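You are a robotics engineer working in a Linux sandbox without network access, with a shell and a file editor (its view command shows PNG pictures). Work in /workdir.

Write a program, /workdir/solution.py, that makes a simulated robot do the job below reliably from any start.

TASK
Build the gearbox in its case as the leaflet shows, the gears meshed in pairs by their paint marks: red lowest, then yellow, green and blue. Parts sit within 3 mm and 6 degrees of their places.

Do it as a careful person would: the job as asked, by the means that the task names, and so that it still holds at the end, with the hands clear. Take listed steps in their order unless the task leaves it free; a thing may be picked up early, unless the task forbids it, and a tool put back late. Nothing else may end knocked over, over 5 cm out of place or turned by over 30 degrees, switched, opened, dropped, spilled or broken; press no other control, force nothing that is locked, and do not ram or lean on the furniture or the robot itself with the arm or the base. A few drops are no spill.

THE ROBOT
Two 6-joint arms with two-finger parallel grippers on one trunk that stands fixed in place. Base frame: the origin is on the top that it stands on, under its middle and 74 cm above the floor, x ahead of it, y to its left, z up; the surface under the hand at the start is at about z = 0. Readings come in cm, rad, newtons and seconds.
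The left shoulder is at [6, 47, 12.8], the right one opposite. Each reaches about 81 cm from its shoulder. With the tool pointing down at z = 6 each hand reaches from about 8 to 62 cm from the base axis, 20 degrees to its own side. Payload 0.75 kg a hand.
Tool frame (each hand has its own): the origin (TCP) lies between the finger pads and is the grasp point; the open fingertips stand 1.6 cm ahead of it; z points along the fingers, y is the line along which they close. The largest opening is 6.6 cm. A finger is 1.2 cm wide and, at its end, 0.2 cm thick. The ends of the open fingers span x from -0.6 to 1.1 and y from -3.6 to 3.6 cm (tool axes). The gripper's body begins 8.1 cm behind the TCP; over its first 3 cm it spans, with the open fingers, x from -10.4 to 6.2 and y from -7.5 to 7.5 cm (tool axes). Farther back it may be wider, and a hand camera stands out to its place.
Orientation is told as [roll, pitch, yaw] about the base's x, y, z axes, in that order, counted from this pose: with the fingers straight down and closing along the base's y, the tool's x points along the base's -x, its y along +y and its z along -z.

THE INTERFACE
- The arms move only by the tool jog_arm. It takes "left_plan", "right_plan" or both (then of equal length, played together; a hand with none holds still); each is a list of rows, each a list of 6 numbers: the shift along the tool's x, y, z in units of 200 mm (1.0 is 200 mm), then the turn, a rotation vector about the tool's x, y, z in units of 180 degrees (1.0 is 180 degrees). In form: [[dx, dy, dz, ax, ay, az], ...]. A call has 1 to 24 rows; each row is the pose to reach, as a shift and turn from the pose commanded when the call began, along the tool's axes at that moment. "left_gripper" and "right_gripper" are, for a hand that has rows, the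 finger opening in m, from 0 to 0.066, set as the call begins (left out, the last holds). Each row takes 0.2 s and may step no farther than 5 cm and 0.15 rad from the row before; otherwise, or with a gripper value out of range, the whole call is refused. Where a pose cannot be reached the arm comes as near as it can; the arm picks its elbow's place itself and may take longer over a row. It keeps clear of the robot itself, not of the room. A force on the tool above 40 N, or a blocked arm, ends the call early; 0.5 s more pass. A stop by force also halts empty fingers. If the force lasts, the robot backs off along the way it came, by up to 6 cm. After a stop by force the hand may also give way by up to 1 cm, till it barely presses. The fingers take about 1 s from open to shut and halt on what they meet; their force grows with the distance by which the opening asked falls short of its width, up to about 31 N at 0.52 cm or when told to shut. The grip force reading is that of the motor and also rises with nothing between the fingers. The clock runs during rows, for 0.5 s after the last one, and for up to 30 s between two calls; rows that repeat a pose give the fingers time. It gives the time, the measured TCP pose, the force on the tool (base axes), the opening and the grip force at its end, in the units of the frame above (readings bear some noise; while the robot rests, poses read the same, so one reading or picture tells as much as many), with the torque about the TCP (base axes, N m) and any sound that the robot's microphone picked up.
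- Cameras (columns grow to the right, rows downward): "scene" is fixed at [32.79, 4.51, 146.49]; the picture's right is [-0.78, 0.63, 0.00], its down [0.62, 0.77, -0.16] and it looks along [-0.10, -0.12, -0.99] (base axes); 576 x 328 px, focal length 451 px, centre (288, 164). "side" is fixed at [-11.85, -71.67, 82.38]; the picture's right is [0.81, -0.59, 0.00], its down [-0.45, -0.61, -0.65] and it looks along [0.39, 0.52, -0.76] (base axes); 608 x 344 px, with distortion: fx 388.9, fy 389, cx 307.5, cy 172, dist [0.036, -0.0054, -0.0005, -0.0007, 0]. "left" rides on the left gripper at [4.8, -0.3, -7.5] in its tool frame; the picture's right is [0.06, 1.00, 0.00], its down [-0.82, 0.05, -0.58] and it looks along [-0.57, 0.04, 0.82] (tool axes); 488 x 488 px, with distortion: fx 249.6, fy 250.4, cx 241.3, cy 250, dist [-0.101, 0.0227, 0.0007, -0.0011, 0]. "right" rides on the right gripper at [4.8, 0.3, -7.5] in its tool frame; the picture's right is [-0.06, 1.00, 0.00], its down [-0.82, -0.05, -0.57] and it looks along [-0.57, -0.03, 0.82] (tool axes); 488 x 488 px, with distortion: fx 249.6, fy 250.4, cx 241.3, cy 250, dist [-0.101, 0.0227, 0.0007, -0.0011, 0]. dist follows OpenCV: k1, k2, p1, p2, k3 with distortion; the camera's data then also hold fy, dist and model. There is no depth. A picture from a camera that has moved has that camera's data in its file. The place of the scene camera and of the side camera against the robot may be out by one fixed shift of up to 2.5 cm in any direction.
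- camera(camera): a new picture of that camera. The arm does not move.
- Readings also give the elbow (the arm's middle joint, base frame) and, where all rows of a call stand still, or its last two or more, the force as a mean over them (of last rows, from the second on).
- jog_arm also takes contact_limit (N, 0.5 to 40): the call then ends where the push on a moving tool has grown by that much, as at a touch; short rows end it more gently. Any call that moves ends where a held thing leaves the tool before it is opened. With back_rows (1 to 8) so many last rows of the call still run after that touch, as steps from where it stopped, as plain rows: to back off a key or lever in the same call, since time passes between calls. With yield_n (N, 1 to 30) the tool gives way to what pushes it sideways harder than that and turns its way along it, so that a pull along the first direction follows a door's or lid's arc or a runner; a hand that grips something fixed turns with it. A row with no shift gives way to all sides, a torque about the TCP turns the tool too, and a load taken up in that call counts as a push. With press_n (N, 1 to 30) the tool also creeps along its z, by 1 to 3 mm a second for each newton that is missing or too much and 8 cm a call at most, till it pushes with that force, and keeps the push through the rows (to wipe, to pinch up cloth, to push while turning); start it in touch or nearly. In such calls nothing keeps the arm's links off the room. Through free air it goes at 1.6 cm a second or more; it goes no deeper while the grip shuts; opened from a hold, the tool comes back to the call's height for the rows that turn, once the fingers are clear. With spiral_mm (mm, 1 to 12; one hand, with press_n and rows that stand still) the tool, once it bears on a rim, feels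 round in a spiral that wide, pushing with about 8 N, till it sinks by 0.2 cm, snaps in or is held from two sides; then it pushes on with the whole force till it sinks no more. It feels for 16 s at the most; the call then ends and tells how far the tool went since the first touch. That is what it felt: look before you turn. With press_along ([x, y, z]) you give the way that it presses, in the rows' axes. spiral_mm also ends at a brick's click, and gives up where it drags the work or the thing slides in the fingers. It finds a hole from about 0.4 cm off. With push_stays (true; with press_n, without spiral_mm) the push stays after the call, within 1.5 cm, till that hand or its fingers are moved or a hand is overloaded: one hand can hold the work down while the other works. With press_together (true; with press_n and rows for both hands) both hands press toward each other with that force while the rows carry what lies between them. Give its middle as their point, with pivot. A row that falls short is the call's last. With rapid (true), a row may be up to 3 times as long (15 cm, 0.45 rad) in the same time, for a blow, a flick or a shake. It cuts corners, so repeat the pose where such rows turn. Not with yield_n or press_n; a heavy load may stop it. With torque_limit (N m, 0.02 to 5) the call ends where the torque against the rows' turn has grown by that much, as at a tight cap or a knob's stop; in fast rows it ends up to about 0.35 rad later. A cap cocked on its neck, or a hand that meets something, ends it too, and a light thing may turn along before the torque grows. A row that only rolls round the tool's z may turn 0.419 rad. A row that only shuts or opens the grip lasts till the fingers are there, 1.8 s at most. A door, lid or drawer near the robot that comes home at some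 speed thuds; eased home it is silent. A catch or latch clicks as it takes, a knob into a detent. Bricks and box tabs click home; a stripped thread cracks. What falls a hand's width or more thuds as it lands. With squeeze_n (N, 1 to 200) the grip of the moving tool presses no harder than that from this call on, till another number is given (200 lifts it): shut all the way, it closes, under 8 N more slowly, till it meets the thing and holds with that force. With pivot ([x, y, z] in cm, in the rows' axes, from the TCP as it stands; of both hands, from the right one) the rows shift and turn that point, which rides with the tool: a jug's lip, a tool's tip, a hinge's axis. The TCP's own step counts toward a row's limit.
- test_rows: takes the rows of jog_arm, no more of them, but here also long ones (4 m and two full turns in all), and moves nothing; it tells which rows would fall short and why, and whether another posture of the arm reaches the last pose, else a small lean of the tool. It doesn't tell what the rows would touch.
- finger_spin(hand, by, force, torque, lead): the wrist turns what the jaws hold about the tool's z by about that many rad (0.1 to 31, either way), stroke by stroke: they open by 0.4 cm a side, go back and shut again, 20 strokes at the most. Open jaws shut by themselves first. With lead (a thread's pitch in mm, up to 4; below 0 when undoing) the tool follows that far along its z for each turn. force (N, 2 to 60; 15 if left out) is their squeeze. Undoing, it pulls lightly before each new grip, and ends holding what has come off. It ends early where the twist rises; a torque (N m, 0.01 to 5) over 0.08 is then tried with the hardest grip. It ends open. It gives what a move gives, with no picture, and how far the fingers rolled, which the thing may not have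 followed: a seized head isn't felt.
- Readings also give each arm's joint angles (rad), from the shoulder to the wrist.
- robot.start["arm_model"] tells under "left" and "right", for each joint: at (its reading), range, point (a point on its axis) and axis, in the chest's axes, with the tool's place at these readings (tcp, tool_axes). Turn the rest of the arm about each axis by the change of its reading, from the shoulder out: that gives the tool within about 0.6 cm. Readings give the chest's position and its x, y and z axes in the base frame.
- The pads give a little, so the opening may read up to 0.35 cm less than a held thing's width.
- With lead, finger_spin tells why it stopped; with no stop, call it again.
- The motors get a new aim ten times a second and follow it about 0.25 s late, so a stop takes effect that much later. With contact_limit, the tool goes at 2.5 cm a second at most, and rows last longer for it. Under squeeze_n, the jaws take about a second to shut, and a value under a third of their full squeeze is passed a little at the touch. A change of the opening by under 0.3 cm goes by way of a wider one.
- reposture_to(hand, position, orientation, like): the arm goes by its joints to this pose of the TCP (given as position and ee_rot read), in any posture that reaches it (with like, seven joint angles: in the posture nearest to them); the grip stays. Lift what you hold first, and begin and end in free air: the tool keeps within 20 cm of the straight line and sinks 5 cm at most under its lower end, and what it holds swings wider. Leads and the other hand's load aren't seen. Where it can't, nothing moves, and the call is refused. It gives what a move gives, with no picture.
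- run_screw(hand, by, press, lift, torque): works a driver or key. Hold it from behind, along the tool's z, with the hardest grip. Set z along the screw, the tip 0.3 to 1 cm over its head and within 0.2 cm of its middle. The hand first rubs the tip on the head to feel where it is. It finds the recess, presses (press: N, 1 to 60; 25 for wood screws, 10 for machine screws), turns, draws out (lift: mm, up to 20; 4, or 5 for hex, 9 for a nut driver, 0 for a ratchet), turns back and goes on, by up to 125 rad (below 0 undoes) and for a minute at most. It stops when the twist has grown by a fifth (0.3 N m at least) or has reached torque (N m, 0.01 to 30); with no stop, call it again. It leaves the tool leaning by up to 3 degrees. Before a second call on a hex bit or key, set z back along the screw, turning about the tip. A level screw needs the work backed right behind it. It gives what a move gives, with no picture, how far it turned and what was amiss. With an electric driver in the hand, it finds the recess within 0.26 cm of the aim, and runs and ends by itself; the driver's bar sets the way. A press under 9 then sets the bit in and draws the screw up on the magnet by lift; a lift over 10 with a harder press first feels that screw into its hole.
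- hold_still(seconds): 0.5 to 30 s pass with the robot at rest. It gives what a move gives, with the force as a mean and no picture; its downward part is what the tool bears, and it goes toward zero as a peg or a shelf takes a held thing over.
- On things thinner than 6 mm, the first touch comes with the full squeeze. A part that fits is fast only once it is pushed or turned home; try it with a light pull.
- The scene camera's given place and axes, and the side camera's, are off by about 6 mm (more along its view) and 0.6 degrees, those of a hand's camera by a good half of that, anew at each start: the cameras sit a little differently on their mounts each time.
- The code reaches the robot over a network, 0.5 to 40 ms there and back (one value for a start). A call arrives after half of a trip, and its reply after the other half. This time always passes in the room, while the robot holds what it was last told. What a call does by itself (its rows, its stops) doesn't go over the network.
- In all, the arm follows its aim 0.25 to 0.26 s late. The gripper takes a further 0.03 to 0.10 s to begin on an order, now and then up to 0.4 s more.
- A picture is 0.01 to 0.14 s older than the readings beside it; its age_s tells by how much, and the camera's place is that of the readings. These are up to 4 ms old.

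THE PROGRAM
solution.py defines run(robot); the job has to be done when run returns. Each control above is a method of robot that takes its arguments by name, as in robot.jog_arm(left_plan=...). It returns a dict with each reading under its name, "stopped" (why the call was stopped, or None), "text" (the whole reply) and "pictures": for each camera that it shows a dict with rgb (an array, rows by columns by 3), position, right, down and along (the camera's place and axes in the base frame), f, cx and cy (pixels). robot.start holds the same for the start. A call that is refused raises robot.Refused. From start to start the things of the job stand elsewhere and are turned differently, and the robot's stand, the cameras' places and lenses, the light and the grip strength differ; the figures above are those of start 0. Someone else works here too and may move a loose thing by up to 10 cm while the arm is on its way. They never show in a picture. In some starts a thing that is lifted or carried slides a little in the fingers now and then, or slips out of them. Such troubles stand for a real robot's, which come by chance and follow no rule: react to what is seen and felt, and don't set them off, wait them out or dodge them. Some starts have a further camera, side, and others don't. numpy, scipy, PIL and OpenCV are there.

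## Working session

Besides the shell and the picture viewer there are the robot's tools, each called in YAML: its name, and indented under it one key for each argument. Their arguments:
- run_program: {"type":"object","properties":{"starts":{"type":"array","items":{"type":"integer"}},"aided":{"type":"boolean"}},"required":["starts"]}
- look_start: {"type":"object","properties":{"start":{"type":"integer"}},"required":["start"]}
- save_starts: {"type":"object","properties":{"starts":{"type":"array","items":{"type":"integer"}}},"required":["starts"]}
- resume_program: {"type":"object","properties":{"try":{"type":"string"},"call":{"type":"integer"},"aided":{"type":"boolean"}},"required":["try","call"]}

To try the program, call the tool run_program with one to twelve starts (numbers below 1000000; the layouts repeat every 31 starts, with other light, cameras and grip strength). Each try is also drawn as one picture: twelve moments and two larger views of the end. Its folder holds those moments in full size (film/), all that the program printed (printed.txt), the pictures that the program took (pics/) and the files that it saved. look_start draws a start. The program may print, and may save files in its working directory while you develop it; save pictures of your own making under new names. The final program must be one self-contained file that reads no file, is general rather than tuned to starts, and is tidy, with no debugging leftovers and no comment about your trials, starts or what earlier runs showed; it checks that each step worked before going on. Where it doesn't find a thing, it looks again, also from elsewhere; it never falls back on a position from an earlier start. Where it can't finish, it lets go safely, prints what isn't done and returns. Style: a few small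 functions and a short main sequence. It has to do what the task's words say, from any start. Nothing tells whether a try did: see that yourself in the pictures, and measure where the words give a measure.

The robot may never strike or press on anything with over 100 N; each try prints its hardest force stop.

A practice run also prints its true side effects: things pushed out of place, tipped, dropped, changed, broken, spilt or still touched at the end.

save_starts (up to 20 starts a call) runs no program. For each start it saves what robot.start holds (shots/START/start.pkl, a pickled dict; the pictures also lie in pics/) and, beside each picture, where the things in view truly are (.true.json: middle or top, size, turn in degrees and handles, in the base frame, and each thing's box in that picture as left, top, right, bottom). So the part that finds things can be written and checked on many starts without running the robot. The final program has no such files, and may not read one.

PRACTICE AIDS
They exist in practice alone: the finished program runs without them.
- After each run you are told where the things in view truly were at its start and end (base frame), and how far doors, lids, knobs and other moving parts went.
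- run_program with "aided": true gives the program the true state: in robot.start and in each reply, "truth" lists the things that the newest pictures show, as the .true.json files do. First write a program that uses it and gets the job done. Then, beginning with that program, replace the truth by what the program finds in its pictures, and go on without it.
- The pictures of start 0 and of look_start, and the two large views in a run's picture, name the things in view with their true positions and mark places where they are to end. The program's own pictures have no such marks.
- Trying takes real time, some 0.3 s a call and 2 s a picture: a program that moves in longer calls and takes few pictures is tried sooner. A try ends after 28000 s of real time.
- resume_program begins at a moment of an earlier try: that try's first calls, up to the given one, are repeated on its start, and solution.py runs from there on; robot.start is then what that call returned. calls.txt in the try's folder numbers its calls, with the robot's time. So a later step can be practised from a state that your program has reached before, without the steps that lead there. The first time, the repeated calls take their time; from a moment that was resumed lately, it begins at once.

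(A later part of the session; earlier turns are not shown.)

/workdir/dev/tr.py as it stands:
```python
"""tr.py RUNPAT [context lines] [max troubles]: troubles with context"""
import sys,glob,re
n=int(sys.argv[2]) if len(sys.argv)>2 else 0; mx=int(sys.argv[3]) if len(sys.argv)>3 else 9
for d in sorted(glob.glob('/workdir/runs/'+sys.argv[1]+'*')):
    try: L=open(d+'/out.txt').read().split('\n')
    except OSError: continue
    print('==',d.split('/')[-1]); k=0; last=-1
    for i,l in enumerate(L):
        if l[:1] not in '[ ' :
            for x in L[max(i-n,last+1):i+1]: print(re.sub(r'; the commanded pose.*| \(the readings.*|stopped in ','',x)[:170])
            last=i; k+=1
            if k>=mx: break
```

run_program:
  starts: [33,34,35,36,37,47,55,61,40,41,42,43]
  aided: true

```text
start 33: the program ran to its end; ended at 1110 s after 665 calls; force stops 0; side effects: none; picture: runs/022_start33/film.png
truly, at the start (base frame, cm): small ball bearing middle [29.1, 54.8, 0.6], turned 49.0 degrees; input shaft middle [41.9, 18.8, 7.0], turned -98.0 degrees; red marked input gear middle [23.3, 16.5, 0.9], turned 27.0 degrees; yellow marked input gear middle [20.2, 25.4, 0.9], turned 103.0 degrees; green marked input gear middle [32.7, 27.2, 0.9], turned -70.0 degrees; blue marked input gear middle [14.0, 33.2, 0.9], turned -53.0 degrees; small shaft washer middle [28.3, 41.9, 1.5], turned -102.0 degrees; large ball bearing middle [34.3, -42.9, 0.6], turned -152.0 degrees; output shaft middle [45.9, -8.9, 6.4], turned -90.0 degrees; red marked output gear middle [10.4, -6.4, 0.9], turned -5.0 degrees; yellow marked output gear middle [26.5, -22.1, 0.9], turned -79.0 degrees; green marked output gear middle [21.2, -13.4, 0.9], turned 112.0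 degrees; blue marked output gear middle [33.0, -9.6, 0.9], turned -26.0 degrees; large shaft washer middle [34.0, -31.3, 1.5], turned -61.0 degrees; selector drum middle [27.7, 34.6, 5.1], turned 125.0 degrees; bearing plate middle [15.4, -30.0, 0.5], turned -165.0 degrees
truly, at the end (base frame, cm): small ball bearing middle [32.0, 7.2, 4.7], turned -32.0 degrees; input shaft middle [32.0, 7.2, 8.4], turned -143.0 degrees; red marked input gear middle [32.0, 7.2, 6.1], turned -48.0 degrees; yellow marked input gear middle [32.0, 7.2, 7.8], turned 96.0 degrees; green marked input gear middle [32.0, 7.2, 9.5], turned -137.0 degrees; blue marked input gear middle [32.0, 7.2, 11.2], turned -77.0 degrees; small shaft washer middle [32.0, 7.2, 12.1], turned -170.0 degrees; large ball bearing middle [32.0, 2.8, 4.7], turned 90.0 degrees; output shaft middle [32.0, 2.8, 7.8], turned -66.0 degrees; red marked output gear middle [32.0, 2.8, 6.1], turned -70.0 degrees; yellow marked output gear middle [32.0, 2.8, 7.8], turned -59.0 degrees; green marked output gear middle [32.0, 2.8, 9.5], turned 112.0 degrees; blue marked output gear middle [32.0, 2.8, 11.2], turned -15.0 degrees; large shaft washer middle [32.0, 2.9, 12.1], turned -14.0 degrees; selector drum middle [37.6, 5.8, 8.2], turned 145.0 degrees; bearing plate middle [34.7, 4.9, 12.6], turned -90.0 degrees

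start 34: the program ran to its end; ended at 1138 s after 729 calls; force stops 1, the hardest at 40 N; side effects: gb output washer is still touched; picture: runs/022_start34/film.png
truly, at the start (base frame, cm): small ball bearing middle [25.3, 11.9, 0.6], turned 147.0 degrees; input shaft middle [52.2, 21.1, 7.0], turned -79.0 degrees; red marked input gear middle [39.6, 27.4, 0.9], turned -135.0 degrees; yellow marked input gear middle [15.9, 14.4, 0.9], turned -110.0 degrees; green marked input gear middle [29.2, 34.6, 0.9], turned 1.0 degrees; blue marked input gear middle [22.0, 36.1, 0.9], turned -75.0 degrees; small shaft washer middle [38.1, 36.4, 1.5], turned -104.0 degrees; large ball bearing middle [45.1, -18.2, 0.6], turned 18.0 degrees; output shaft middle [54.7, -10.2, 6.4], turned -87.0 degrees; red marked output gear middle [17.2, -25.0, 0.9], turned 51.0 degrees; yellow marked output gear middle [33.6, -22.9, 0.9], turned -59.0 degrees; green marked output gear middle [22.5, -2.6, 0.9], turned -140.0 degrees; blue marked output gear middle [37.3, -10.8, 0.9], turned -22.0 degrees; large shaft washer middle [42.1, -25.8, 1.5], turned -90.0 degrees; selector drum middle [65.5, 49.6, 5.1], turned -77.0 degrees; bearing plate middle [68.8, -22.9, 0.5], turned 111.0 degrees
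truly, at the end (base frame, cm): small ball bearing middle [42.0, 12.2, 4.7], turned 158.0 degrees; input shaft middle [42.0, 12.3, 8.4], turned -120.0 degrees; red marked input gear middle [42.0, 12.2, 6.1], turned -135.0 degrees; yellow marked input gear middle [42.0, 12.2, 7.8], turned 178.0 degrees; green marked input gear middle [42.0, 12.3, 9.5], turned -63.0 degrees; blue marked input gear middle [42.1, 12.3, 11.2], turned -99.0 degrees; small shaft washer middle [42.1, 12.3, 12.1], turned -147.0 degrees; large ball bearing middle [42.0, 7.8, 4.7], turned 30.0 degrees; output shaft middle [42.0, 7.7, 7.8], turned -77.0 degrees; red marked output gear middle [42.0, 7.7, 6.1], turned -20.0 degrees; yellow marked output gear middle [42.0, 7.7, 7.8], turned 22.0 degrees; green marked output gear middle [42.0, 7.6, 9.5], turned -159.0 degrees; blue marked output gear middle [42.0, 7.6, 11.2], turned -61.0 degrees; large shaft washer middle [13.9, -19.8, 18.1], turned -80.0 degrees; selector drum middle [65.5, 49.6, 5.1], turned -77.0 degrees; bearing plate middle [68.8, -22.9, 0.5], turned 111.0 degrees

start 35: the program ran to its end; ended at 1330 s after 825 calls; force stops 0; side effects: none; picture: runs/022_start35/film.png
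truly, at the start (base frame, cm): small ball bearing middle [26.1, 36.6, 0.6], turned -21.0 degrees; input shaft middle [40.9, 11.7, 7.0], turned -97.0 degrees; red marked input gear middle [22.5, 16.5, 0.9], turned 30.0 degrees; yellow marked input gear middle [12.3, 13.2, 0.9], turned 9.0 degrees; green marked input gear middle [27.2, 24.6, 0.9], turned 85.0 degrees; blue marked input gear middle [3.2, 25.8, 0.9], turned 107.0 degrees; small shaft washer middle [34.3, 26.7, 1.5], turned -86.0 degrees; large ball bearing middle [0.7, -16.7, 0.6], turned -107.0 degrees; output shaft middle [43.3, -20.1, 6.4], turned -91.0 degrees; red marked output gear middle [21.9, -33.3, 0.9], turned 163.0 degrees; yellow marked output gear middle [34.1, -31.6, 0.9], turned -57.0 degrees; green marked output gear middle [19.7, -13.1, 0.9], turned -15.0 degrees; blue marked output gear middle [34.1, -20.3, 0.9], turned -132.0 degrees; large shaft washer middle [23.8, -47.1, 1.5], turned -54.0 degrees; selector drum middle [53.5, 28.9, 5.1], turned -124.0 degrees; bearing plate middle [43.3, -44.4, 0.5], turned -13.0 degrees
truly, at the end (base frame, cm): small ball bearing middle [32.0, -2.8, 4.7], turned -60.0 degrees; input shaft middle [32.0, -2.8, 8.4], turned -128.0 degrees; red marked input gear middle [32.0, -2.8, 6.1], turned 46.0 degrees; yellow marked input gear middle [32.0, -2.8, 7.8], turned 22.0 degrees; green marked input gear middle [32.0, -2.8, 9.5], turned 1.0 degrees; blue marked input gear middle [32.0, -2.8, 11.2], turned -69.0 degrees; small shaft washer middle [32.0, -2.8, 12.1], turned 167.0 degrees; large ball bearing middle [32.0, -7.2, 4.7], turned -146.0 degrees; output shaft middle [32.0, -7.2, 7.8], turned -70.0 degrees; red marked output gear middle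 [32.0, -7.2, 6.1], turned -174.0 degrees; yellow marked output gear middle [32.0, -7.2, 7.8], turned -17.0 degrees; green marked output gear middle [32.0, -7.2, 9.5], turned 40.0 degrees; blue marked output gear middle [32.0, -7.3, 11.2], turned -136.0 degrees; large shaft washer middle [32.0, -7.3, 12.1], turned 10.0 degrees; selector drum middle [37.6, -4.2, 8.2], turned -178.0 degrees; bearing plate middle [34.7, -5.1, 12.6], turned -89.0 degrees

start 36: the program ran to its end; ended at 296 s after 191 calls; force stops 0; side effects: none; picture: runs/022_start36/film.png
truly, at the start (base frame, cm): small ball bearing middle [19.1, 36.9, 0.6], turned 98.0 degrees; input shaft middle [45.3, 26.4, 7.0], turned -72.0 degrees; red marked input gear middle [44.7, 16.4, 0.9], turned 37.0 degrees; yellow marked input gear middle [26.4, 13.4, 0.9], turned 137.0 degrees; green marked input gear middle [24.9, 24.9, 0.9], turned -117.0 degrees; blue marked input gear middle [9.6, 22.9, 0.9], turned -90.0 degrees; small shaft washer middle [38.0, 36.6, 1.5], turned -110.0 degrees; large ball bearing middle [19.7, -30.7, 0.6], turned 88.0 degrees; output shaft middle [48.8, -20.0, 6.4], turned -110.0 degrees; red marked output gear middle [18.2, -22.6, 0.9], turned -92.0 degrees; yellow marked output gear middle [30.5, -19.0, 0.9], turned -137.0 degrees; green marked output gear middle [21.9, 3.8, 0.9], turned -165.0 degrees; blue marked output gear middle [45.5, -3.1, 0.9], turned -89.0 degrees; large shaft washer middle [33.2, -33.8, 1.5], turned -102.0 degrees; selector drum middle [49.4, 46.9, 1.9], turned -6.0 degrees; bearing plate middle [48.0, -32.8, 0.5], turned -152.0 degrees
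truly, at the end (base frame, cm): small ball bearing middle [37.0, 7.2, 4.7], turned 48.0 degrees; input shaft middle [45.3, 26.4, 7.0], turned -72.0 degrees; red marked input gear middle [44.7, 16.4, 0.9], turned 37.0 degrees; yellow marked input gear middle [26.4, 13.4, 0.9], turned 137.0 degrees; green marked input gear middle [24.9, 24.9, 0.9], turned -117.0 degrees; blue marked input gear middle [9.6, 22.9, 0.9], turned -90.0 degrees; small shaft washer middle [38.0, 36.6, 1.5], turned -110.0 degrees; large ball bearing middle [17.1, -37.8, 0.6], turned 85.0 degrees; output shaft middle [48.8, -20.0, 6.4], turned -110.0 degrees; red marked output gear middle [18.2, -22.6, 0.9], turned -92.0 degrees; yellow marked output gear middle [30.5, -19.0, 0.9], turned -137.0 degrees; green marked output gear middle [21.9, 3.8, 0.9], turned -165.0 degrees; blue marked output gear middle [45.5, -3.1, 0.9], turned -89.0 degrees; large shaft washer middle [33.2, -33.8, 1.5], turned -102.0 degrees; selector drum middle [49.4, 46.9, 1.9], turned -6.0 degrees; bearing plate middle [48.0, -32.8, 0.5], turned -152.0 degrees

start 37: the program ran to its end; ended at 1298 s after 792 calls; force stops 0; side effects: none; picture: runs/022_start37/film.png
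truly, at the start (base frame, cm): small ball bearing middle [25.1, 17.8, 0.6], turned 142.0 degrees; input shaft middle [47.9, 23.7, 7.0], turned -106.0 degrees; red marked input gear middle [37.0, 19.7, 0.9], turned -99.0 degrees; yellow marked input gear middle [29.5, 24.8, 0.9], turned -61.0 degrees; green marked input gear middle [34.3, 36.9, 0.9], turned 150.0 degrees; blue marked input gear middle [12.5, 32.8, 0.9], turned 91.0 degrees; small shaft washer middle [26.7, 32.2, 1.5], turned -103.0 degrees; large ball bearing middle [45.3, -28.3, 0.6], turned -145.0 degrees; output shaft middle [44.2, -16.3, 6.4], turned -102.0 degrees; red marked output gear middle [13.7, -16.3, 0.9], turned 112.0 degrees; yellow marked output gear middle [35.2, -23.5, 0.9], turned -126.0 degrees; green marked output gear middle [26.8, -0.8, 0.9], turned 157.0 degrees; blue marked output gear middle [32.4, -9.8, 0.9], turned 79.0 degrees; large shaft washer middle [36.9, -35.8, 1.5], turned -87.0 degrees; selector drum middle [60.9, 32.7, 5.1], turned 111.0 degrees; bearing plate middle [11.8, -31.6, 0.5], turned 18.0 degrees
truly, at the end (base frame, cm): small ball bearing middle [37.0, 7.2, 4.7], turned 113.0 degrees; input shaft middle [37.0, 7.2, 8.4], turned -146.0 degrees; red marked input gear middle [37.0, 7.2, 6.1], turned -87.0 degrees; yellow marked input gear middle [37.0, 7.2, 7.8], turned -75.0 degrees; green marked input gear middle [37.0, 7.2, 9.5], turned 74.0 degrees; blue marked input gear middle [37.0, 7.2, 11.2], turned -113.0 degrees; small shaft washer middle [37.1, 7.2, 12.1], turned -149.0 degrees; large ball bearing middle [37.0, 2.8, 4.7], turned -158.0 degrees; output shaft middle [37.0, 2.8, 7.8], turned -81.0 degrees; red marked output gear middle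 [37.0, 2.8, 6.1], turned 95.0 degrees; yellow marked output gear middle [37.0, 2.8, 7.8], turned -100.0 degrees; green marked output gear middle [37.0, 2.8, 9.5], turned -130.0 degrees; blue marked output gear middle [37.0, 2.8, 11.2], turned 93.0 degrees; large shaft washer middle [37.0, 2.8, 12.1], turned -24.0 degrees; selector drum middle [42.6, 5.8, 8.2], turned 124.0 degrees; bearing plate middle [39.7, 5.0, 12.6], turned -90.0 degrees

start 47: the program ran to its end; ended at 605 s after 455 calls; force stops 0; side effects: none; picture: runs/022_start47/film.png
truly, at the start (base frame, cm): small ball bearing middle [34.7, 28.0, 0.6], turned -174.0 degrees; input shaft middle [51.3, 12.3, 7.0], turned -79.0 degrees; red marked input gear middle [31.5, 12.9, 0.9], turned -100.0 degrees; yellow marked input gear middle [17.1, 11.3, 0.9], turned -48.0 degrees; green marked input gear middle [36.8, 21.0, 0.9], turned 82.0 degrees; blue marked input gear middle [21.2, 27.0, 0.9], turned 59.0 degrees; small shaft washer middle [48.2, 42.2, 1.5], turned -93.0 degrees; large ball bearing middle [35.0, -36.4, 0.6], turned -49.0 degrees; output shaft middle [53.8, -19.9, 6.4], turned -68.0 degrees; red marked output gear middle [15.9, -20.1, 0.9], turned -58.0 degrees; yellow marked output gear middle [42.0, -27.7, 0.9], turned -145.0 degrees; green marked output gear middle [25.2, -12.2, 0.9], turned 99.0 degrees; blue marked output gear middle [42.4, -18.9, 0.9], turned 30.0 degrees; large shaft washer middle [48.0, -41.7, 1.5], turned -77.0 degrees; selector drum middle [66.7, 27.5, 5.1], turned 59.0 degrees; bearing plate middle [59.4, -34.2, 0.5], turned 104.0 degrees
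truly, at the end (base frame, cm): small ball bearing middle [42.0, 2.2, 4.7], turned 157.0 degrees; input shaft middle [51.3, 12.3, 7.0], turned -79.0 degrees; red marked input gear middle [31.5, 12.9, 0.9], turned -100.0 degrees; yellow marked input gear middle [17.1, 11.3, 0.9], turned -48.0 degrees; green marked input gear middle [36.8, 21.0, 0.9], turned 82.0 degrees; blue marked input gear middle [21.2, 27.0, 0.9], turned 59.0 degrees; small shaft washer middle [48.2, 42.2, 1.5], turned -93.0 degrees; large ball bearing middle [42.0, -2.2, 4.7], turned 170.0 degrees; output shaft middle [53.5, -20.0, 6.4], turned -68.0 degrees; red marked output gear middle [15.9, -20.1, 0.9], turned -58.0 degrees; yellow marked output gear middle [42.0, -27.7, 0.9], turned -145.0 degrees; green marked output gear middle [25.2, -12.2, 0.9], turned 99.0 degrees; blue marked output gear middle [42.4, -18.9, 0.9], turned 30.0 degrees; large shaft washer middle [48.0, -41.7, 1.5], turned -77.0 degrees; selector drum middle [66.7, 27.5, 5.1], turned 59.0 degrees; bearing plate middle [59.4, -34.2, 0.5], turned 104.0 degrees

start 55: the program ran to its end; ended at 543 s after 350 calls; force stops 1, the hardest at 46 N; side effects: gb input bearing is still touched; gb input green is still touched; picture: runs/022_start55/film.png
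truly, at the start (base frame, cm): small ball bearing middle [13.8, 32.9, 0.6], turned -111.0 degrees; input shaft middle [57.3, 20.8, 7.0], turned -75.0 degrees; red marked input gear middle [42.0, 17.2, 0.9], turned 17.0 degrees; yellow marked input gear middle [29.9, 24.1, 0.9], turned -26.0 degrees; green marked input gear middle [42.6, 26.4, 0.9], turned -78.0 degrees; blue marked input gear middle [34.3, 33.8, 0.9], turned -13.0 degrees; small shaft washer middle [42.0, 42.6, 1.5], turned -81.0 degrees; large ball bearing middle [28.8, -10.1, 0.6], turned 125.0 degrees; output shaft middle [53.3, -20.0, 6.4], turned -103.0 degrees; red marked output gear middle [29.3, -37.5, 0.9], turned -114.0 degrees; yellow marked output gear middle [40.0, -26.0, 0.9], turned -68.0 degrees; green marked output gear middle [27.3, -24.4, 0.9], turned -61.0 degrees; blue marked output gear middle [41.0, -17.5, 0.9], turned 21.0 degrees; large shaft washer middle [50.5, -30.1, 1.5], turned -94.0 degrees; selector drum middle [67.2, 29.2, 1.9], turned -106.0 degrees; bearing plate middle [50.2, -49.5, 0.5], turned -128.0 degrees
truly, at the end (base frame, cm): small ball bearing middle [28.1, 15.7, 6.1], turned -42.0 degrees; input shaft middle [57.3, 20.8, 7.0], turned -75.0 degrees; red marked input gear middle [42.0, 17.2, 0.9], turned 17.0 degrees; yellow marked input gear middle [29.9, 24.1, 0.9], turned -26.0 degrees; green marked input gear middle [42.9, 26.1, 0.9], turned -77.0 degrees; blue marked input gear middle [34.3, 33.8, 0.9], turned -13.0 degrees; small shaft washer middle [42.0, 42.6, 1.5], turned -81.0 degrees; large ball bearing middle [28.8, -10.1, 0.6], turned 125.0 degrees; output shaft middle [53.3, -20.0, 6.4], turned -103.0 degrees; red marked output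 gear middle [29.3, -37.5, 0.9], turned -114.0 degrees; yellow marked output gear middle [40.0, -26.0, 0.9], turned -68.0 degrees; green marked output gear middle [27.3, -24.4, 0.9], turned -61.0 degrees; blue marked output gear middle [41.0, -17.5, 0.9], turned 21.0 degrees; large shaft washer middle [50.5, -30.1, 1.5], turned -94.0 degrees; selector drum middle [67.2, 29.2, 1.9], turned -106.0 degrees; bearing plate middle [50.2, -49.5, 0.5], turned -128.0 degrees

start 61: the program ran to its end; ended at 1209 s after 741 calls; force stops 0; side effects: none; picture: runs/022_start61/film.png
truly, at the start (base frame, cm): small ball bearing middle [19.1, 42.2, 0.6], turned -60.0 degrees; input shaft middle [36.5, 15.4, 7.0], turned -87.0 degrees; red marked input gear middle [18.4, 10.4, 0.9], turned 140.0 degrees; yellow marked input gear middle [15.4, 3.3, 0.9], turned -46.0 degrees; green marked input gear middle [20.3, 22.5, 0.9], turned 111.0 degrees; blue marked input gear middle [11.8, 26.2, 0.9], turned 34.0 degrees; small shaft washer middle [30.4, 43.5, 1.5], turned -114.0 degrees; large ball bearing middle [8.9, -11.6, 0.6], turned 34.0 degrees; output shaft middle [40.3, -18.1, 6.4], turned -99.0 degrees; red marked output gear middle [11.0, -34.4, 0.9], turned 126.0 degrees; yellow marked output gear middle [33.2, -30.4, 0.9], turned 164.0 degrees; green marked output gear middle [0.8, -15.7, 0.9], turned 90.0 degrees; blue marked output gear middle [21.2, -18.7, 0.9], turned 38.0 degrees; large shaft washer middle [32.5, -41.5, 1.5], turned -116.0 degrees; selector drum middle [28.5, 20.7, 5.1], turned -94.0 degrees; bearing plate middle [54.3, -36.5, 0.5], turned -44.0 degrees
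truly, at the end (base frame, cm): small ball bearing middle [27.0, 2.2, 4.7], turned -131.0 degrees; input shaft middle [27.0, 2.2, 8.4], turned -124.0 degrees; red marked input gear middle [27.0, 2.2, 6.1], turned 68.0 degrees; yellow marked input gear middle [27.0, 2.2, 7.8], turned -127.0 degrees; blue marked input gear middle [27.0, 2.2, 11.2], turned 38.0 degrees; small shaft washer middle [27.0, 2.2, 12.1], turned 179.0 degrees; large ball bearing middle [27.0, -2.2, 4.7], turned -128.0 degrees; output shaft middle [27.0, -2.2, 7.8], turned -79.0 degrees; red marked output gear middle [27.0, -2.2, 6.1], turned -31.0 degrees; yellow marked output gear middle [27.0, -2.2, 7.8], turned -147.0 degrees; green marked output gear middle [27.0, -2.2, 9.5], turned -174.0 degrees; blue marked output gear middle [27.0, -2.2, 11.2], turned 46.0 degrees; large shaft washer middle [27.0, -2.2, 12.1], turned -19.0 degrees; selector drum middle [32.6, 0.8, 8.2], turned -62.0 degrees; bearing plate middle [29.7, 0.0, 12.6], turned -90.0 degrees; washer rest middle [32.5, -41.5, 0.7], turned -116.0 degrees

start 40: the program ran to its end; ended at 1279 s after 752 calls; force stops 0; side effects: none; picture: runs/022_start40/film.png
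truly, at the start (base frame, cm): small ball bearing middle [36.4, 43.1, 0.6], turned 69.0 degrees; input shaft middle [41.1, 16.3, 7.0], turned -90.0 degrees; red marked input gear middle [24.0, 8.9, 0.9], turned -131.0 degrees; yellow marked input gear middle [18.0, -1.5, 0.9], turned 100.0 degrees; green marked input gear middle [27.0, 26.0, 0.9], turned -108.0 degrees; blue marked input gear middle [10.6, 22.2, 0.9], turned 136.0 degrees; small shaft washer middle [30.3, 35.0, 1.5], turned -66.0 degrees; large ball bearing middle [18.9, -46.1, 0.6], turned 84.0 degrees; output shaft middle [39.6, -25.4, 6.4], turned -100.0 degrees; red marked output gear middle [4.1, -28.9, 0.9], turned 44.0 degrees; yellow marked output gear middle [30.4, -34.4, 0.9], turned 93.0 degrees; green marked output gear middle [14.3, -16.2, 0.9], turned 133.0 degrees; blue marked output gear middle [17.6, -25.8, 0.9], turned 34.0 degrees; large shaft washer middle [35.0, -45.0, 1.5], turned -104.0 degrees; selector drum middle [14.4, 34.6, 5.1], turned 46.0 degrees; bearing plate middle [48.1, -43.0, 0.5], turned -94.0 degrees
truly, at the end (base frame, cm): small ball bearing middle [32.0, -2.8, 4.7], turned 8.0 degrees; input shaft middle [32.0, -2.8, 8.4], turned -121.0 degrees; red marked input gear middle [32.0, -2.8, 6.1], turned 168.0 degrees; yellow marked input gear middle [32.0, -2.8, 7.8], turned 41.0 degrees; green marked input gear middle [32.0, -2.8, 9.5], turned -126.0 degrees; blue marked input gear middle [32.0, -2.8, 11.2], turned 144.0 degrees; small shaft washer middle [32.0, -2.8, 12.1], turned -153.0 degrees; large ball bearing middle [32.0, -7.2, 4.7], turned -6.0 degrees; output shaft middle [32.0, -7.2, 7.8], turned -78.0 degrees; red marked output gear middle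 [32.0, -7.2, 6.1], turned -101.0 degrees; yellow marked output gear middle [32.0, -7.2, 7.8], turned 128.0 degrees; green marked output gear middle [32.0, -7.2, 9.5], turned 119.0 degrees; blue marked output gear middle [32.0, -7.2, 11.2], turned 40.0 degrees; large shaft washer middle [32.0, -7.2, 12.1], turned -19.0 degrees; selector drum middle [37.6, -4.2, 8.2], turned 151.0 degrees; bearing plate middle [34.7, -5.0, 12.6], turned -91.0 degrees

start 41: the program ran to its end; ended at 1073 s after 654 calls; force stops 0; side effects: none; picture: runs/022_start41/film.png
truly, at the start (base frame, cm): small ball bearing middle [20.3, 17.5, 0.6], turned -11.0 degrees; input shaft middle [50.9, 18.8, 7.0], turned -88.0 degrees; red marked input gear middle [28.5, 16.9, 0.9], turned -52.0 degrees; yellow marked input gear middle [35.8, 14.6, 0.9], turned -98.0 degrees; green marked input gear middle [29.0, 30.6, 0.9], turned 142.0 degrees; blue marked input gear middle [18.5, 39.8, 0.9], turned 137.0 degrees; small shaft washer middle [26.9, 39.5, 1.5], turned -74.0 degrees; large ball bearing middle [32.5, -45.4, 0.6], turned -167.0 degrees; output shaft middle [49.9, -21.9, 6.4], turned -101.0 degrees; red marked output gear middle [29.6, -30.6, 0.9], turned 9.0 degrees; yellow marked output gear middle [45.9, -32.6, 0.9], turned -77.0 degrees; green marked output gear middle [12.5, -6.6, 0.9], turned -131.0 degrees; blue marked output gear middle [38.4, -19.9, 0.9], turned 160.0 degrees; large shaft washer middle [48.7, -42.3, 1.5], turned -80.0 degrees; selector drum middle [56.7, 30.9, 5.1], turned -72.0 degrees; bearing plate middle [4.2, -24.1, 0.5], turned 37.0 degrees
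truly, at the end (base frame, cm): small ball bearing middle [37.0, 2.2, 4.7], turned -11.0 degrees; input shaft middle [37.0, 2.3, 8.4], turned -112.0 degrees; red marked input gear middle [37.0, 2.2, 6.1], turned -38.0 degrees; yellow marked input gear middle [37.0, 2.2, 7.8], turned -93.0 degrees; green marked input gear middle [36.9, 2.3, 9.5], turned 103.0 degrees; blue marked input gear middle [36.9, 2.3, 11.2], turned -109.0 degrees; small shaft washer middle [36.9, 2.3, 12.1], turned -159.0 degrees; large ball bearing middle [37.0, -2.2, 4.7], turned -106.0 degrees; output shaft middle [37.0, -2.1, 7.8], turned -92.0 degrees; red marked output gear middle [37.0, -2.1, 6.1], turned 42.0 degrees; yellow marked output gear middle [37.0, -2.1, 7.8], turned -29.0 degrees; green marked output gear middle [37.0, -2.1, 9.5], turned -142.0 degrees; blue marked output gear middle [36.9, -2.1, 11.2], turned -177.0 degrees; large shaft washer middle [36.9, -2.1, 12.1], turned -21.0 degrees; selector drum middle [42.6, 0.8, 8.2], turned -66.0 degrees; bearing plate middle [39.6, 0.0, 12.6], turned -90.0 degrees

start 42: the program ran to its end; ended at 1129 s after 686 calls; force stops 1, the hardest at 41 N; side effects: gb output washer is still touched; picture: runs/022_start42/film.png
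truly, at the start (base frame, cm): small ball bearing middle [55.5, 28.9, 0.6], turned 86.0 degrees; input shaft middle [41.5, 22.6, 7.0], turned -89.0 degrees; red marked input gear middle [45.8, 14.8, 0.9], turned -89.0 degrees; yellow marked input gear middle [25.5, 16.2, 0.9], turned -68.0 degrees; green marked input gear middle [33.9, 19.2, 0.9], turned 98.0 degrees; blue marked input gear middle [23.0, 25.5, 0.9], turned -108.0 degrees; small shaft washer middle [27.4, 38.1, 1.5], turned -63.0 degrees; large ball bearing middle [23.3, -41.6, 0.6], turned 43.0 degrees; output shaft middle [42.5, -12.1, 6.4], turned -66.0 degrees; red marked output gear middle [13.8, -28.6, 0.9], turned -23.0 degrees; yellow marked output gear middle [40.5, -22.2, 0.9], turned -157.0 degrees; green marked output gear middle [8.4, -15.5, 0.9], turned -30.0 degrees; blue marked output gear middle [23.8, -23.2, 0.9], turned 77.0 degrees; large shaft washer middle [24.9, -33.0, 1.5], turned -118.0 degrees; selector drum middle [42.3, 8.7, 5.1], turned -89.0 degrees; bearing plate middle [53.9, -28.7, 0.5], turned 118.0 degrees
truly, at the end (base frame, cm): small ball bearing middle [32.0, 2.2, 4.7], turned 111.0 degrees; input shaft middle [32.0, 2.3, 8.4], turned -133.0 degrees; red marked input gear middle [32.0, 2.2, 6.1], turned -100.0 degrees; yellow marked input gear middle [32.0, 2.2, 7.8], turned -86.0 degrees; green marked input gear middle [32.0, 2.3, 9.5], turned -1.0 degrees; blue marked input gear middle [32.0, 2.3, 11.2], turned -123.0 degrees; small shaft washer middle [32.0, 2.3, 12.1], turned -161.0 degrees; large ball bearing middle [32.0, -2.2, 4.7], turned 82.0 degrees; output shaft middle [32.1, -2.2, 7.8], turned -66.0 degrees; red marked output gear middle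 [32.1, -2.2, 6.1], turned -26.0 degrees; yellow marked output gear middle [32.1, -2.2, 7.8], turned -134.0 degrees; green marked output gear middle [32.1, -2.2, 9.5], turned -22.0 degrees; blue marked output gear middle [32.1, -2.1, 11.2], turned 90.0 degrees; large shaft washer middle [17.9, -19.6, 9.6], turned -160.0 degrees; selector drum middle [42.3, 8.7, 5.1], turned -89.0 degrees; bearing plate middle [53.9, -28.7, 0.5], turned 118.0 degrees

start 43: the program ran to its end; ended at 1134 s after 715 calls; force stops 0; side effects: none; picture: runs/022_start43/film.png
truly, at the start (base frame, cm): small ball bearing middle [33.7, 51.0, 0.6], turned 170.0 degrees; input shaft middle [43.9, 21.9, 7.0], turned -110.0 degrees; red marked input gear middle [27.3, 20.7, 0.9], turned -75.0 degrees; yellow marked input gear middle [22.2, 11.5, 0.9], turned 139.0 degrees; green marked input gear middle [32.6, 29.9, 0.9], turned 83.0 degrees; blue marked input gear middle [24.4, 29.6, 0.9], turned -75.0 degrees; small shaft washer middle [46.5, 46.9, 1.5], turned -108.0 degrees; large ball bearing middle [52.0, -33.3, 0.6], turned -153.0 degrees; output shaft middle [45.1, -16.4, 6.4], turned -58.0 degrees; red marked output gear middle [31.9, -22.2, 0.9], turned -90.0 degrees; yellow marked output gear middle [49.6, -25.6, 0.9], turned -171.0 degrees; green marked output gear middle [12.8, -9.7, 0.9], turned -168.0 degrees; blue marked output gear middle [23.1, 0.0, 0.9], turned 129.0 degrees; large shaft washer middle [39.2, -37.3, 1.5], turned -98.0 degrees; selector drum middle [22.5, 43.4, 5.1], turned 82.0 degrees; bearing plate middle [11.4, -21.1, 0.5], turned 52.0 degrees
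truly, at the end (base frame, cm): small ball bearing middle [37.0, 7.2, 4.7], turned 67.0 degrees; input shaft middle [37.0, 7.2, 8.4], turned -150.0 degrees; red marked input gear middle [37.0, 7.2, 6.1], turned -68.0 degrees; yellow marked input gear middle [37.0, 7.2, 7.8], turned 104.0 degrees; green marked input gear middle [37.0, 7.2, 9.5], turned 23.0 degrees; blue marked input gear middle [37.0, 7.2, 11.2], turned -82.0 degrees; small shaft washer middle [37.0, 7.2, 12.1], turned -159.0 degrees; output shaft middle [37.0, 2.8, 7.8], turned -49.0 degrees; red marked output gear middle [37.0, 2.8, 6.1], turned -72.0 degrees; yellow marked output gear middle [37.0, 2.8, 7.8], turned -166.0 degrees; green marked output gear middle [37.0, 2.8, 9.5], turned -180.0 degrees; blue marked output gear middle [37.0, 2.8, 11.2], turned -160.0 degrees; large shaft washer middle [37.0, 2.8, 12.1], turned -1.0 degrees; selector drum middle [42.6, 5.8, 8.2], turned 57.0 degrees; bearing plate middle [39.7, 5.0, 12.6], turned -90.0 degrees; washer rest middle [39.2, -37.3, 0.7], turned -98.0 degrees
```

```bash
cd /workdir/dev; python3 tr.py 022 0 9
```

```text
== 022_start33
The gearbox is built.
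== 022_start34
The yellow marked input gear: the left arm was stopped (row 8 (left hand): the held thing left the tool
The yellow marked input gear: the left arm was stopped (row 9 (left hand): the held thing left the tool
The large shaft washer: it is not in the fingers as it should be.
The large shaft washer: the right arm was stopped (row 2 (right hand): the force on the tool passed its limit at 40 N
The large shaft washer: there is no clear way for the arm.
== 022_start35
The green marked output gear: it is not in the fingers as it should be.
The blue marked input gear: the left arm was stopped (row 5 (left hand): the held thing left the tool
The small shaft washer: it is not in the fingers as it should be.
The small shaft washer: it is not in the fingers as it should be.
The gearbox is built.
== 022_start36
The large ball bearing: it is no longer where it was.
The large ball bearing: no hand can take it to its place.
The large ball bearing: no hand can take it to its place.
== 022_start37
The large ball bearing: the right hand does not reach.
The gearbox is built.
== 022_start40
The small shaft washer: it is not in the fingers as it should be.
The small shaft washer: it is not in the fingers as it should be.
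The gearbox is built.
== 022_start41
The gearbox is built.
== 022_start42
The large shaft washer: it is not in the fingers as it should be.
The large shaft washer: the right arm was stopped (row 2 (right hand): the force on the tool passed its limit at 41 N
The large shaft washer: the right arm was stopped (out of reach).
== 022_start43
The small ball bearing: it is no longer where it was.
The blue marked input gear: it is not in the fingers as it should be.
The gearbox is built.
== 022_start47
The output shaft: it is not in the fingers as it should be.
The output shaft: it is nowhere to be seen.
The output shaft: it is nowhere to be seen.
== 022_start55
The small ball bearing: it is no longer where it was.
The small ball bearing: it does not go home.
The small ball bearing: the left arm was stopped (row 3 (left hand): the force on the tool passed its limit at 46 N
== 022_start61
The green marked output gear: the right arm was stopped (row 13 (right hand): the held thing left the tool
The gearbox is built.
```

```bash
cd /workdir/runs; awk '/===== large shaft washer/,0' 022_start34/out.txt | cut -c1-200; echo; awk '/===== large shaft washer/,0' 022_start42/out.txt | cut -c1-200; echo;  awk '/===== small shaft washer/,/DONE ssw/' 022_start35/out.txt | cut -c1-200
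```

```text
[667 1025s] ===== large shaft washer T[42.1, -25.8, 1.5] tilt 0 z[1.4, 1.6]
[667 1025s] plan right lean -0.6 roll -0.3 cost 2.4 home
      see hover 0.97 [-0.07 -0.02  0.13] 
[674 1038s]   settle 2 [-0.07  0.1   0.05] T[42.1, -25.8, 1.5] tilt 0 z[1.4, 1.6]
      see hover 0.85 [-0.05  0.02 -0.01] 
[677 1040s]   settle 1 [-0.04  0.04  0.05] T[42.1, -25.8, 1.5] tilt 0 z[1.4, 1.6]
      see hover 0.84 [-0.12 -0.04  0.05] 
[680 1044s]   closed 2.75 T[42.2, -25.7, 1.5] tilt 0 z[1.4, 1.6]
      see hover 0.68 [ 0.1  -0.01 -0.1 ] 
      see hover 0.69 [-0.13  0.    0.02] [ 0.01  0.02 -0.  ]
      see fit 0.84 [-0.04  0.    0.11] 
      see fit 0.84 [ 0.01 -0.    0.08] [ 0.02 -0.01 -0.  ]
[688 1058s]   settle 3 [-0.09 -0.04  0.03] T[42.0, 8.0, 15.0] tilt 2 z[14.8, 15.1]
[698 1078s]   sink [2.08 2.22 1.82 1.71 1.36 1.33 1.34 1.34 1.33] T[42.1, 8.0, 13.4] tilt 39 z[12.1, 14.6]
      see fit 0.42 [-0.74  0.71  0.26] 
      see fit 0.45 [ 0.46  0.03 -0.16] [ 0.06  0.71 -0.02]
      see fit 0.46 [0.55 0.01 0.08] 
      see fit 0.48 [0.27 0.12 0.  ] [ 0.02 -0.    0.  ]
[705 1089s]   settle 2 [ 0.01 -0.03 -0.19] T[42.1, 7.3, 14.7] tilt 2 z[14.5, 14.8]
[718 1115s]   sink [2.54 2.19 1.96 1.95 1.31 1.27 0.94 0.64 0.64 0.65 0.65 0.64] T[42.1, 7.6, 12.7] tilt 3 z[12.4, 12.9]
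      see fit 0.3 [ 0.15 -0.12  0.05] 
      see fit 0.39 [-0.34 -0.18 -0.41] [ 0.01  0.29 -0.02]
The large shaft washer: it is not in the fingers as it should be.
[721 1117s]   closed 2.72 T[41.9, 7.5, 13.9] tilt 2 z[13.7, 14.0]
The large shaft washer: the right arm was stopped (stopped in row 2 (right hand): the force on the tool passed its limit at 40 N (the readings are from after the stop); the commanded pose is now the m
[728 1134s]   closed 2.72 T[13.8, -19.6, 3.1] tilt 2 z[3.0, 3.3]
The large shaft washer: there is no clear way for the arm.

[628 1014s] ===== large shaft washer T[24.9, -33.0, 1.5] tilt 0 z[1.4, 1.6]
[628 1014s] plan right lean -0.1 roll -0.5 cost 1.5 home
      see hover 0.96 [-0.01  0.    0.  ] 
[635 1028s]   settle 2 [0.1  0.11 0.11] T[24.9, -33.0, 1.5] tilt 0 z[1.4, 1.6]
      see hover 0.97 [0.03 0.01 0.08] 
[638 1031s]   settle 1 [-0.04  0.01  0.08] T[24.9, -33.0, 1.5] tilt 0 z[1.4, 1.6]
      see hover 0.97 [-0.02 -0.   -0.01] 
[641 1034s]   closed 2.76 T[24.9, -32.8, 1.5] tilt 0 z[1.4, 1.6]
      see hover 0.95 [-0.11  0.04  0.14] 
      see hover 0.95 [-0.13  0.04  0.17] [-0.02  0.01  0.  ]
      see fit 0.76 [-0.02  0.01  0.06] 
      see fit 0.76 [-0.06  0.01  0.12] [-0.    0.02  0.  ]
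[647 1044s]   settle 1 [-0.02 -0.   -0.41] T[32.1, -2.1, 14.3] tilt 3 z[14.1, 14.6]
[655 1059s]   sink [1.95 1.58 1.48 1.47 1.45 1.46 1.45] T[32.1, -1.9, 13.3] tilt 29 z[12.3, 14.4]
      see fit 0.34 [-0.06  0.25  0.77] 
      see fit 0.8 [-0.12 -0.01  0.17] [-0.05  0.55  0.01]
      see fit 0.89 [-0.02 -0.01  0.02] 
      see fit 0.91 [ 0.22 -0.03 -0.09] [ 0.02 -0.03 -0.  ]
[663 1071s]   settle 3 [ 0.01 -0.02 -0.03] T[32.0, -1.8, 14.7] tilt 2 z[14.6, 14.9]
[671 1086s]   sink [2.63 2.37 2.05 2.03 1.89 1.76 1.66] T[32.1, -1.9, 13.5] tilt 27 z[12.6, 14.5]
      see fit 0.35 [ 0.01 -0.39 -0.39] 
      see fit 0.4 [-0.43 -0.39 -0.19] [0.06 0.81 0.03]
      see fit 0.33 [-0.71  0.1  -0.36] 
      see fit 0.36 [-0.43  0.1  -0.34] [ 0.05  0.09 -0.  ]
The large shaft washer: it is not in the fingers as it should be.
[676 1092s]   closed 2.73 T[31.6, -1.3, 18.2] tilt 19 z[17.6, 18.8]
The large shaft washer: the right arm was stopped (stopped in row 2 (right hand): the force on the tool passed its limit at 41 N (the readings are from after the stop); the commanded pose is now the m
[680 1100s]   closed 2.73 T[33.0, -24.5, 4.8] tilt 19 z[4.2, 5.4]
The large shaft washer: the right arm was stopped (out of reach).

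[591 957s] ===== small shaft washer T[34.3, 26.7, 1.5] tilt 0 z[1.4, 1.6]
[591 957s] plan left lean -0.3 roll 0.6 cost 1.5 home
      see hover 0.98 [-0.01 -0.02 -0.12] 
[597 968s]   settle 2 [-0.1  -0.01 -0.11] T[34.3, 26.7, 1.5] tilt 0 z[1.4, 1.6]
      see hover 0.97 [-0.03 -0.02  0.  ] 
[600 971s]   closed 0.0 T[34.2, 26.3, 1.5] tilt 0 z[1.4, 1.6]
The small shaft washer: it is not in the fingers as it should be.
[602 974s]   closed 0.0 T[34.2, 26.3, 1.5] tilt 0 z[1.4, 1.6]
[612 984s] find ssw at [33.54 27.76  0.  ] 3 0.95 [33.87 26.59  1.23] [0. 0. 1.] T[34.2, 26.3, 1.5] tilt 0 z[1.4, 1.6]
[612 984s] plan left lean -0.4 roll 0.6 cost 2.3 home
      see hover 0.97 [-0.01  0.02  0.07] 
[618 995s]   settle 2 [ 0.02 -0.04  0.03] T[34.2, 26.3, 1.5] tilt 0 z[1.4, 1.6]
      see hover 0.97 [-0.03 -0.02  0.01] 
[621 998s]   settle 1 [0.01 0.04 0.02] T[34.2, 26.3, 1.5] tilt 0 z[1.4, 1.6]
      see hover 0.97 [-0.03  0.    0.01] 
[624 1001s]   closed 0.0 T[35.5, 23.7, 0.6] tilt 0 z[0.5, 0.7]
The small shaft washer: it is not in the fingers as it should be.
[626 1003s]   closed 0.0 T[35.5, 23.7, 0.6] tilt 0 z[0.5, 0.7]
[636 1015s] find ssw at [33.24 27.46  0.  ] 3 0.94 [35.19 23.97  0.4 ] [0. 0. 1.] T[35.5, 23.7, 0.6] tilt 0 z[0.5, 0.7]
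[636 1015s] plan left lean -0.3 roll 0.6 cost 2.7 home
      see hover 0.98 [-0.05 -0.02  0.07] 
[642 1027s]   settle 2 [0.01 0.01 0.1 ] T[35.5, 23.8, 0.6] tilt 0 z[0.5, 0.7]
      see hover 0.97 [0.03 0.05 0.01] 
[645 1030s]   settle 1 [0.01 0.03 0.01] T[35.6, 23.8, 0.6] tilt 0 z[0.5, 0.7]
      see hover 0.97 [ 0.06 -0.08  0.01] 
[648 1033s]   closed 2.54 T[35.5, 24.1, 0.6] tilt 0 z[0.5, 0.7]
      see hover 0.96 [0.15 0.01 0.07] 
      see hover 0.96 [0.1  0.01 0.11] [-0.    0.01  0.  ]
      see fit 0.88 [-0.02 -0.03 -0.02] 
      see fit 0.88 [-0.21 -0.06  0.18] [-0.01  0.04  0.  ]
[656 1046s]   settle 2 [ 0.05  0.03 -0.36] T[32.1, -2.9, 15.7] tilt 1 z[15.6, 15.9]
[668 1070s]   sink [3.61 3.34 2.87 2.53 2.36 2.16 1.86 1.03 0.3  0.1  0.1 ] T[32.1, -2.9, 12.1] tilt 0 z[12.0, 12.2]
      see fit 0.6 [0.03 0.03 0.  ] 
[671 1072s] DONE ssw T[32.0, -2.8, 12.1] tilt 0 z[12.0, 12.2]
```

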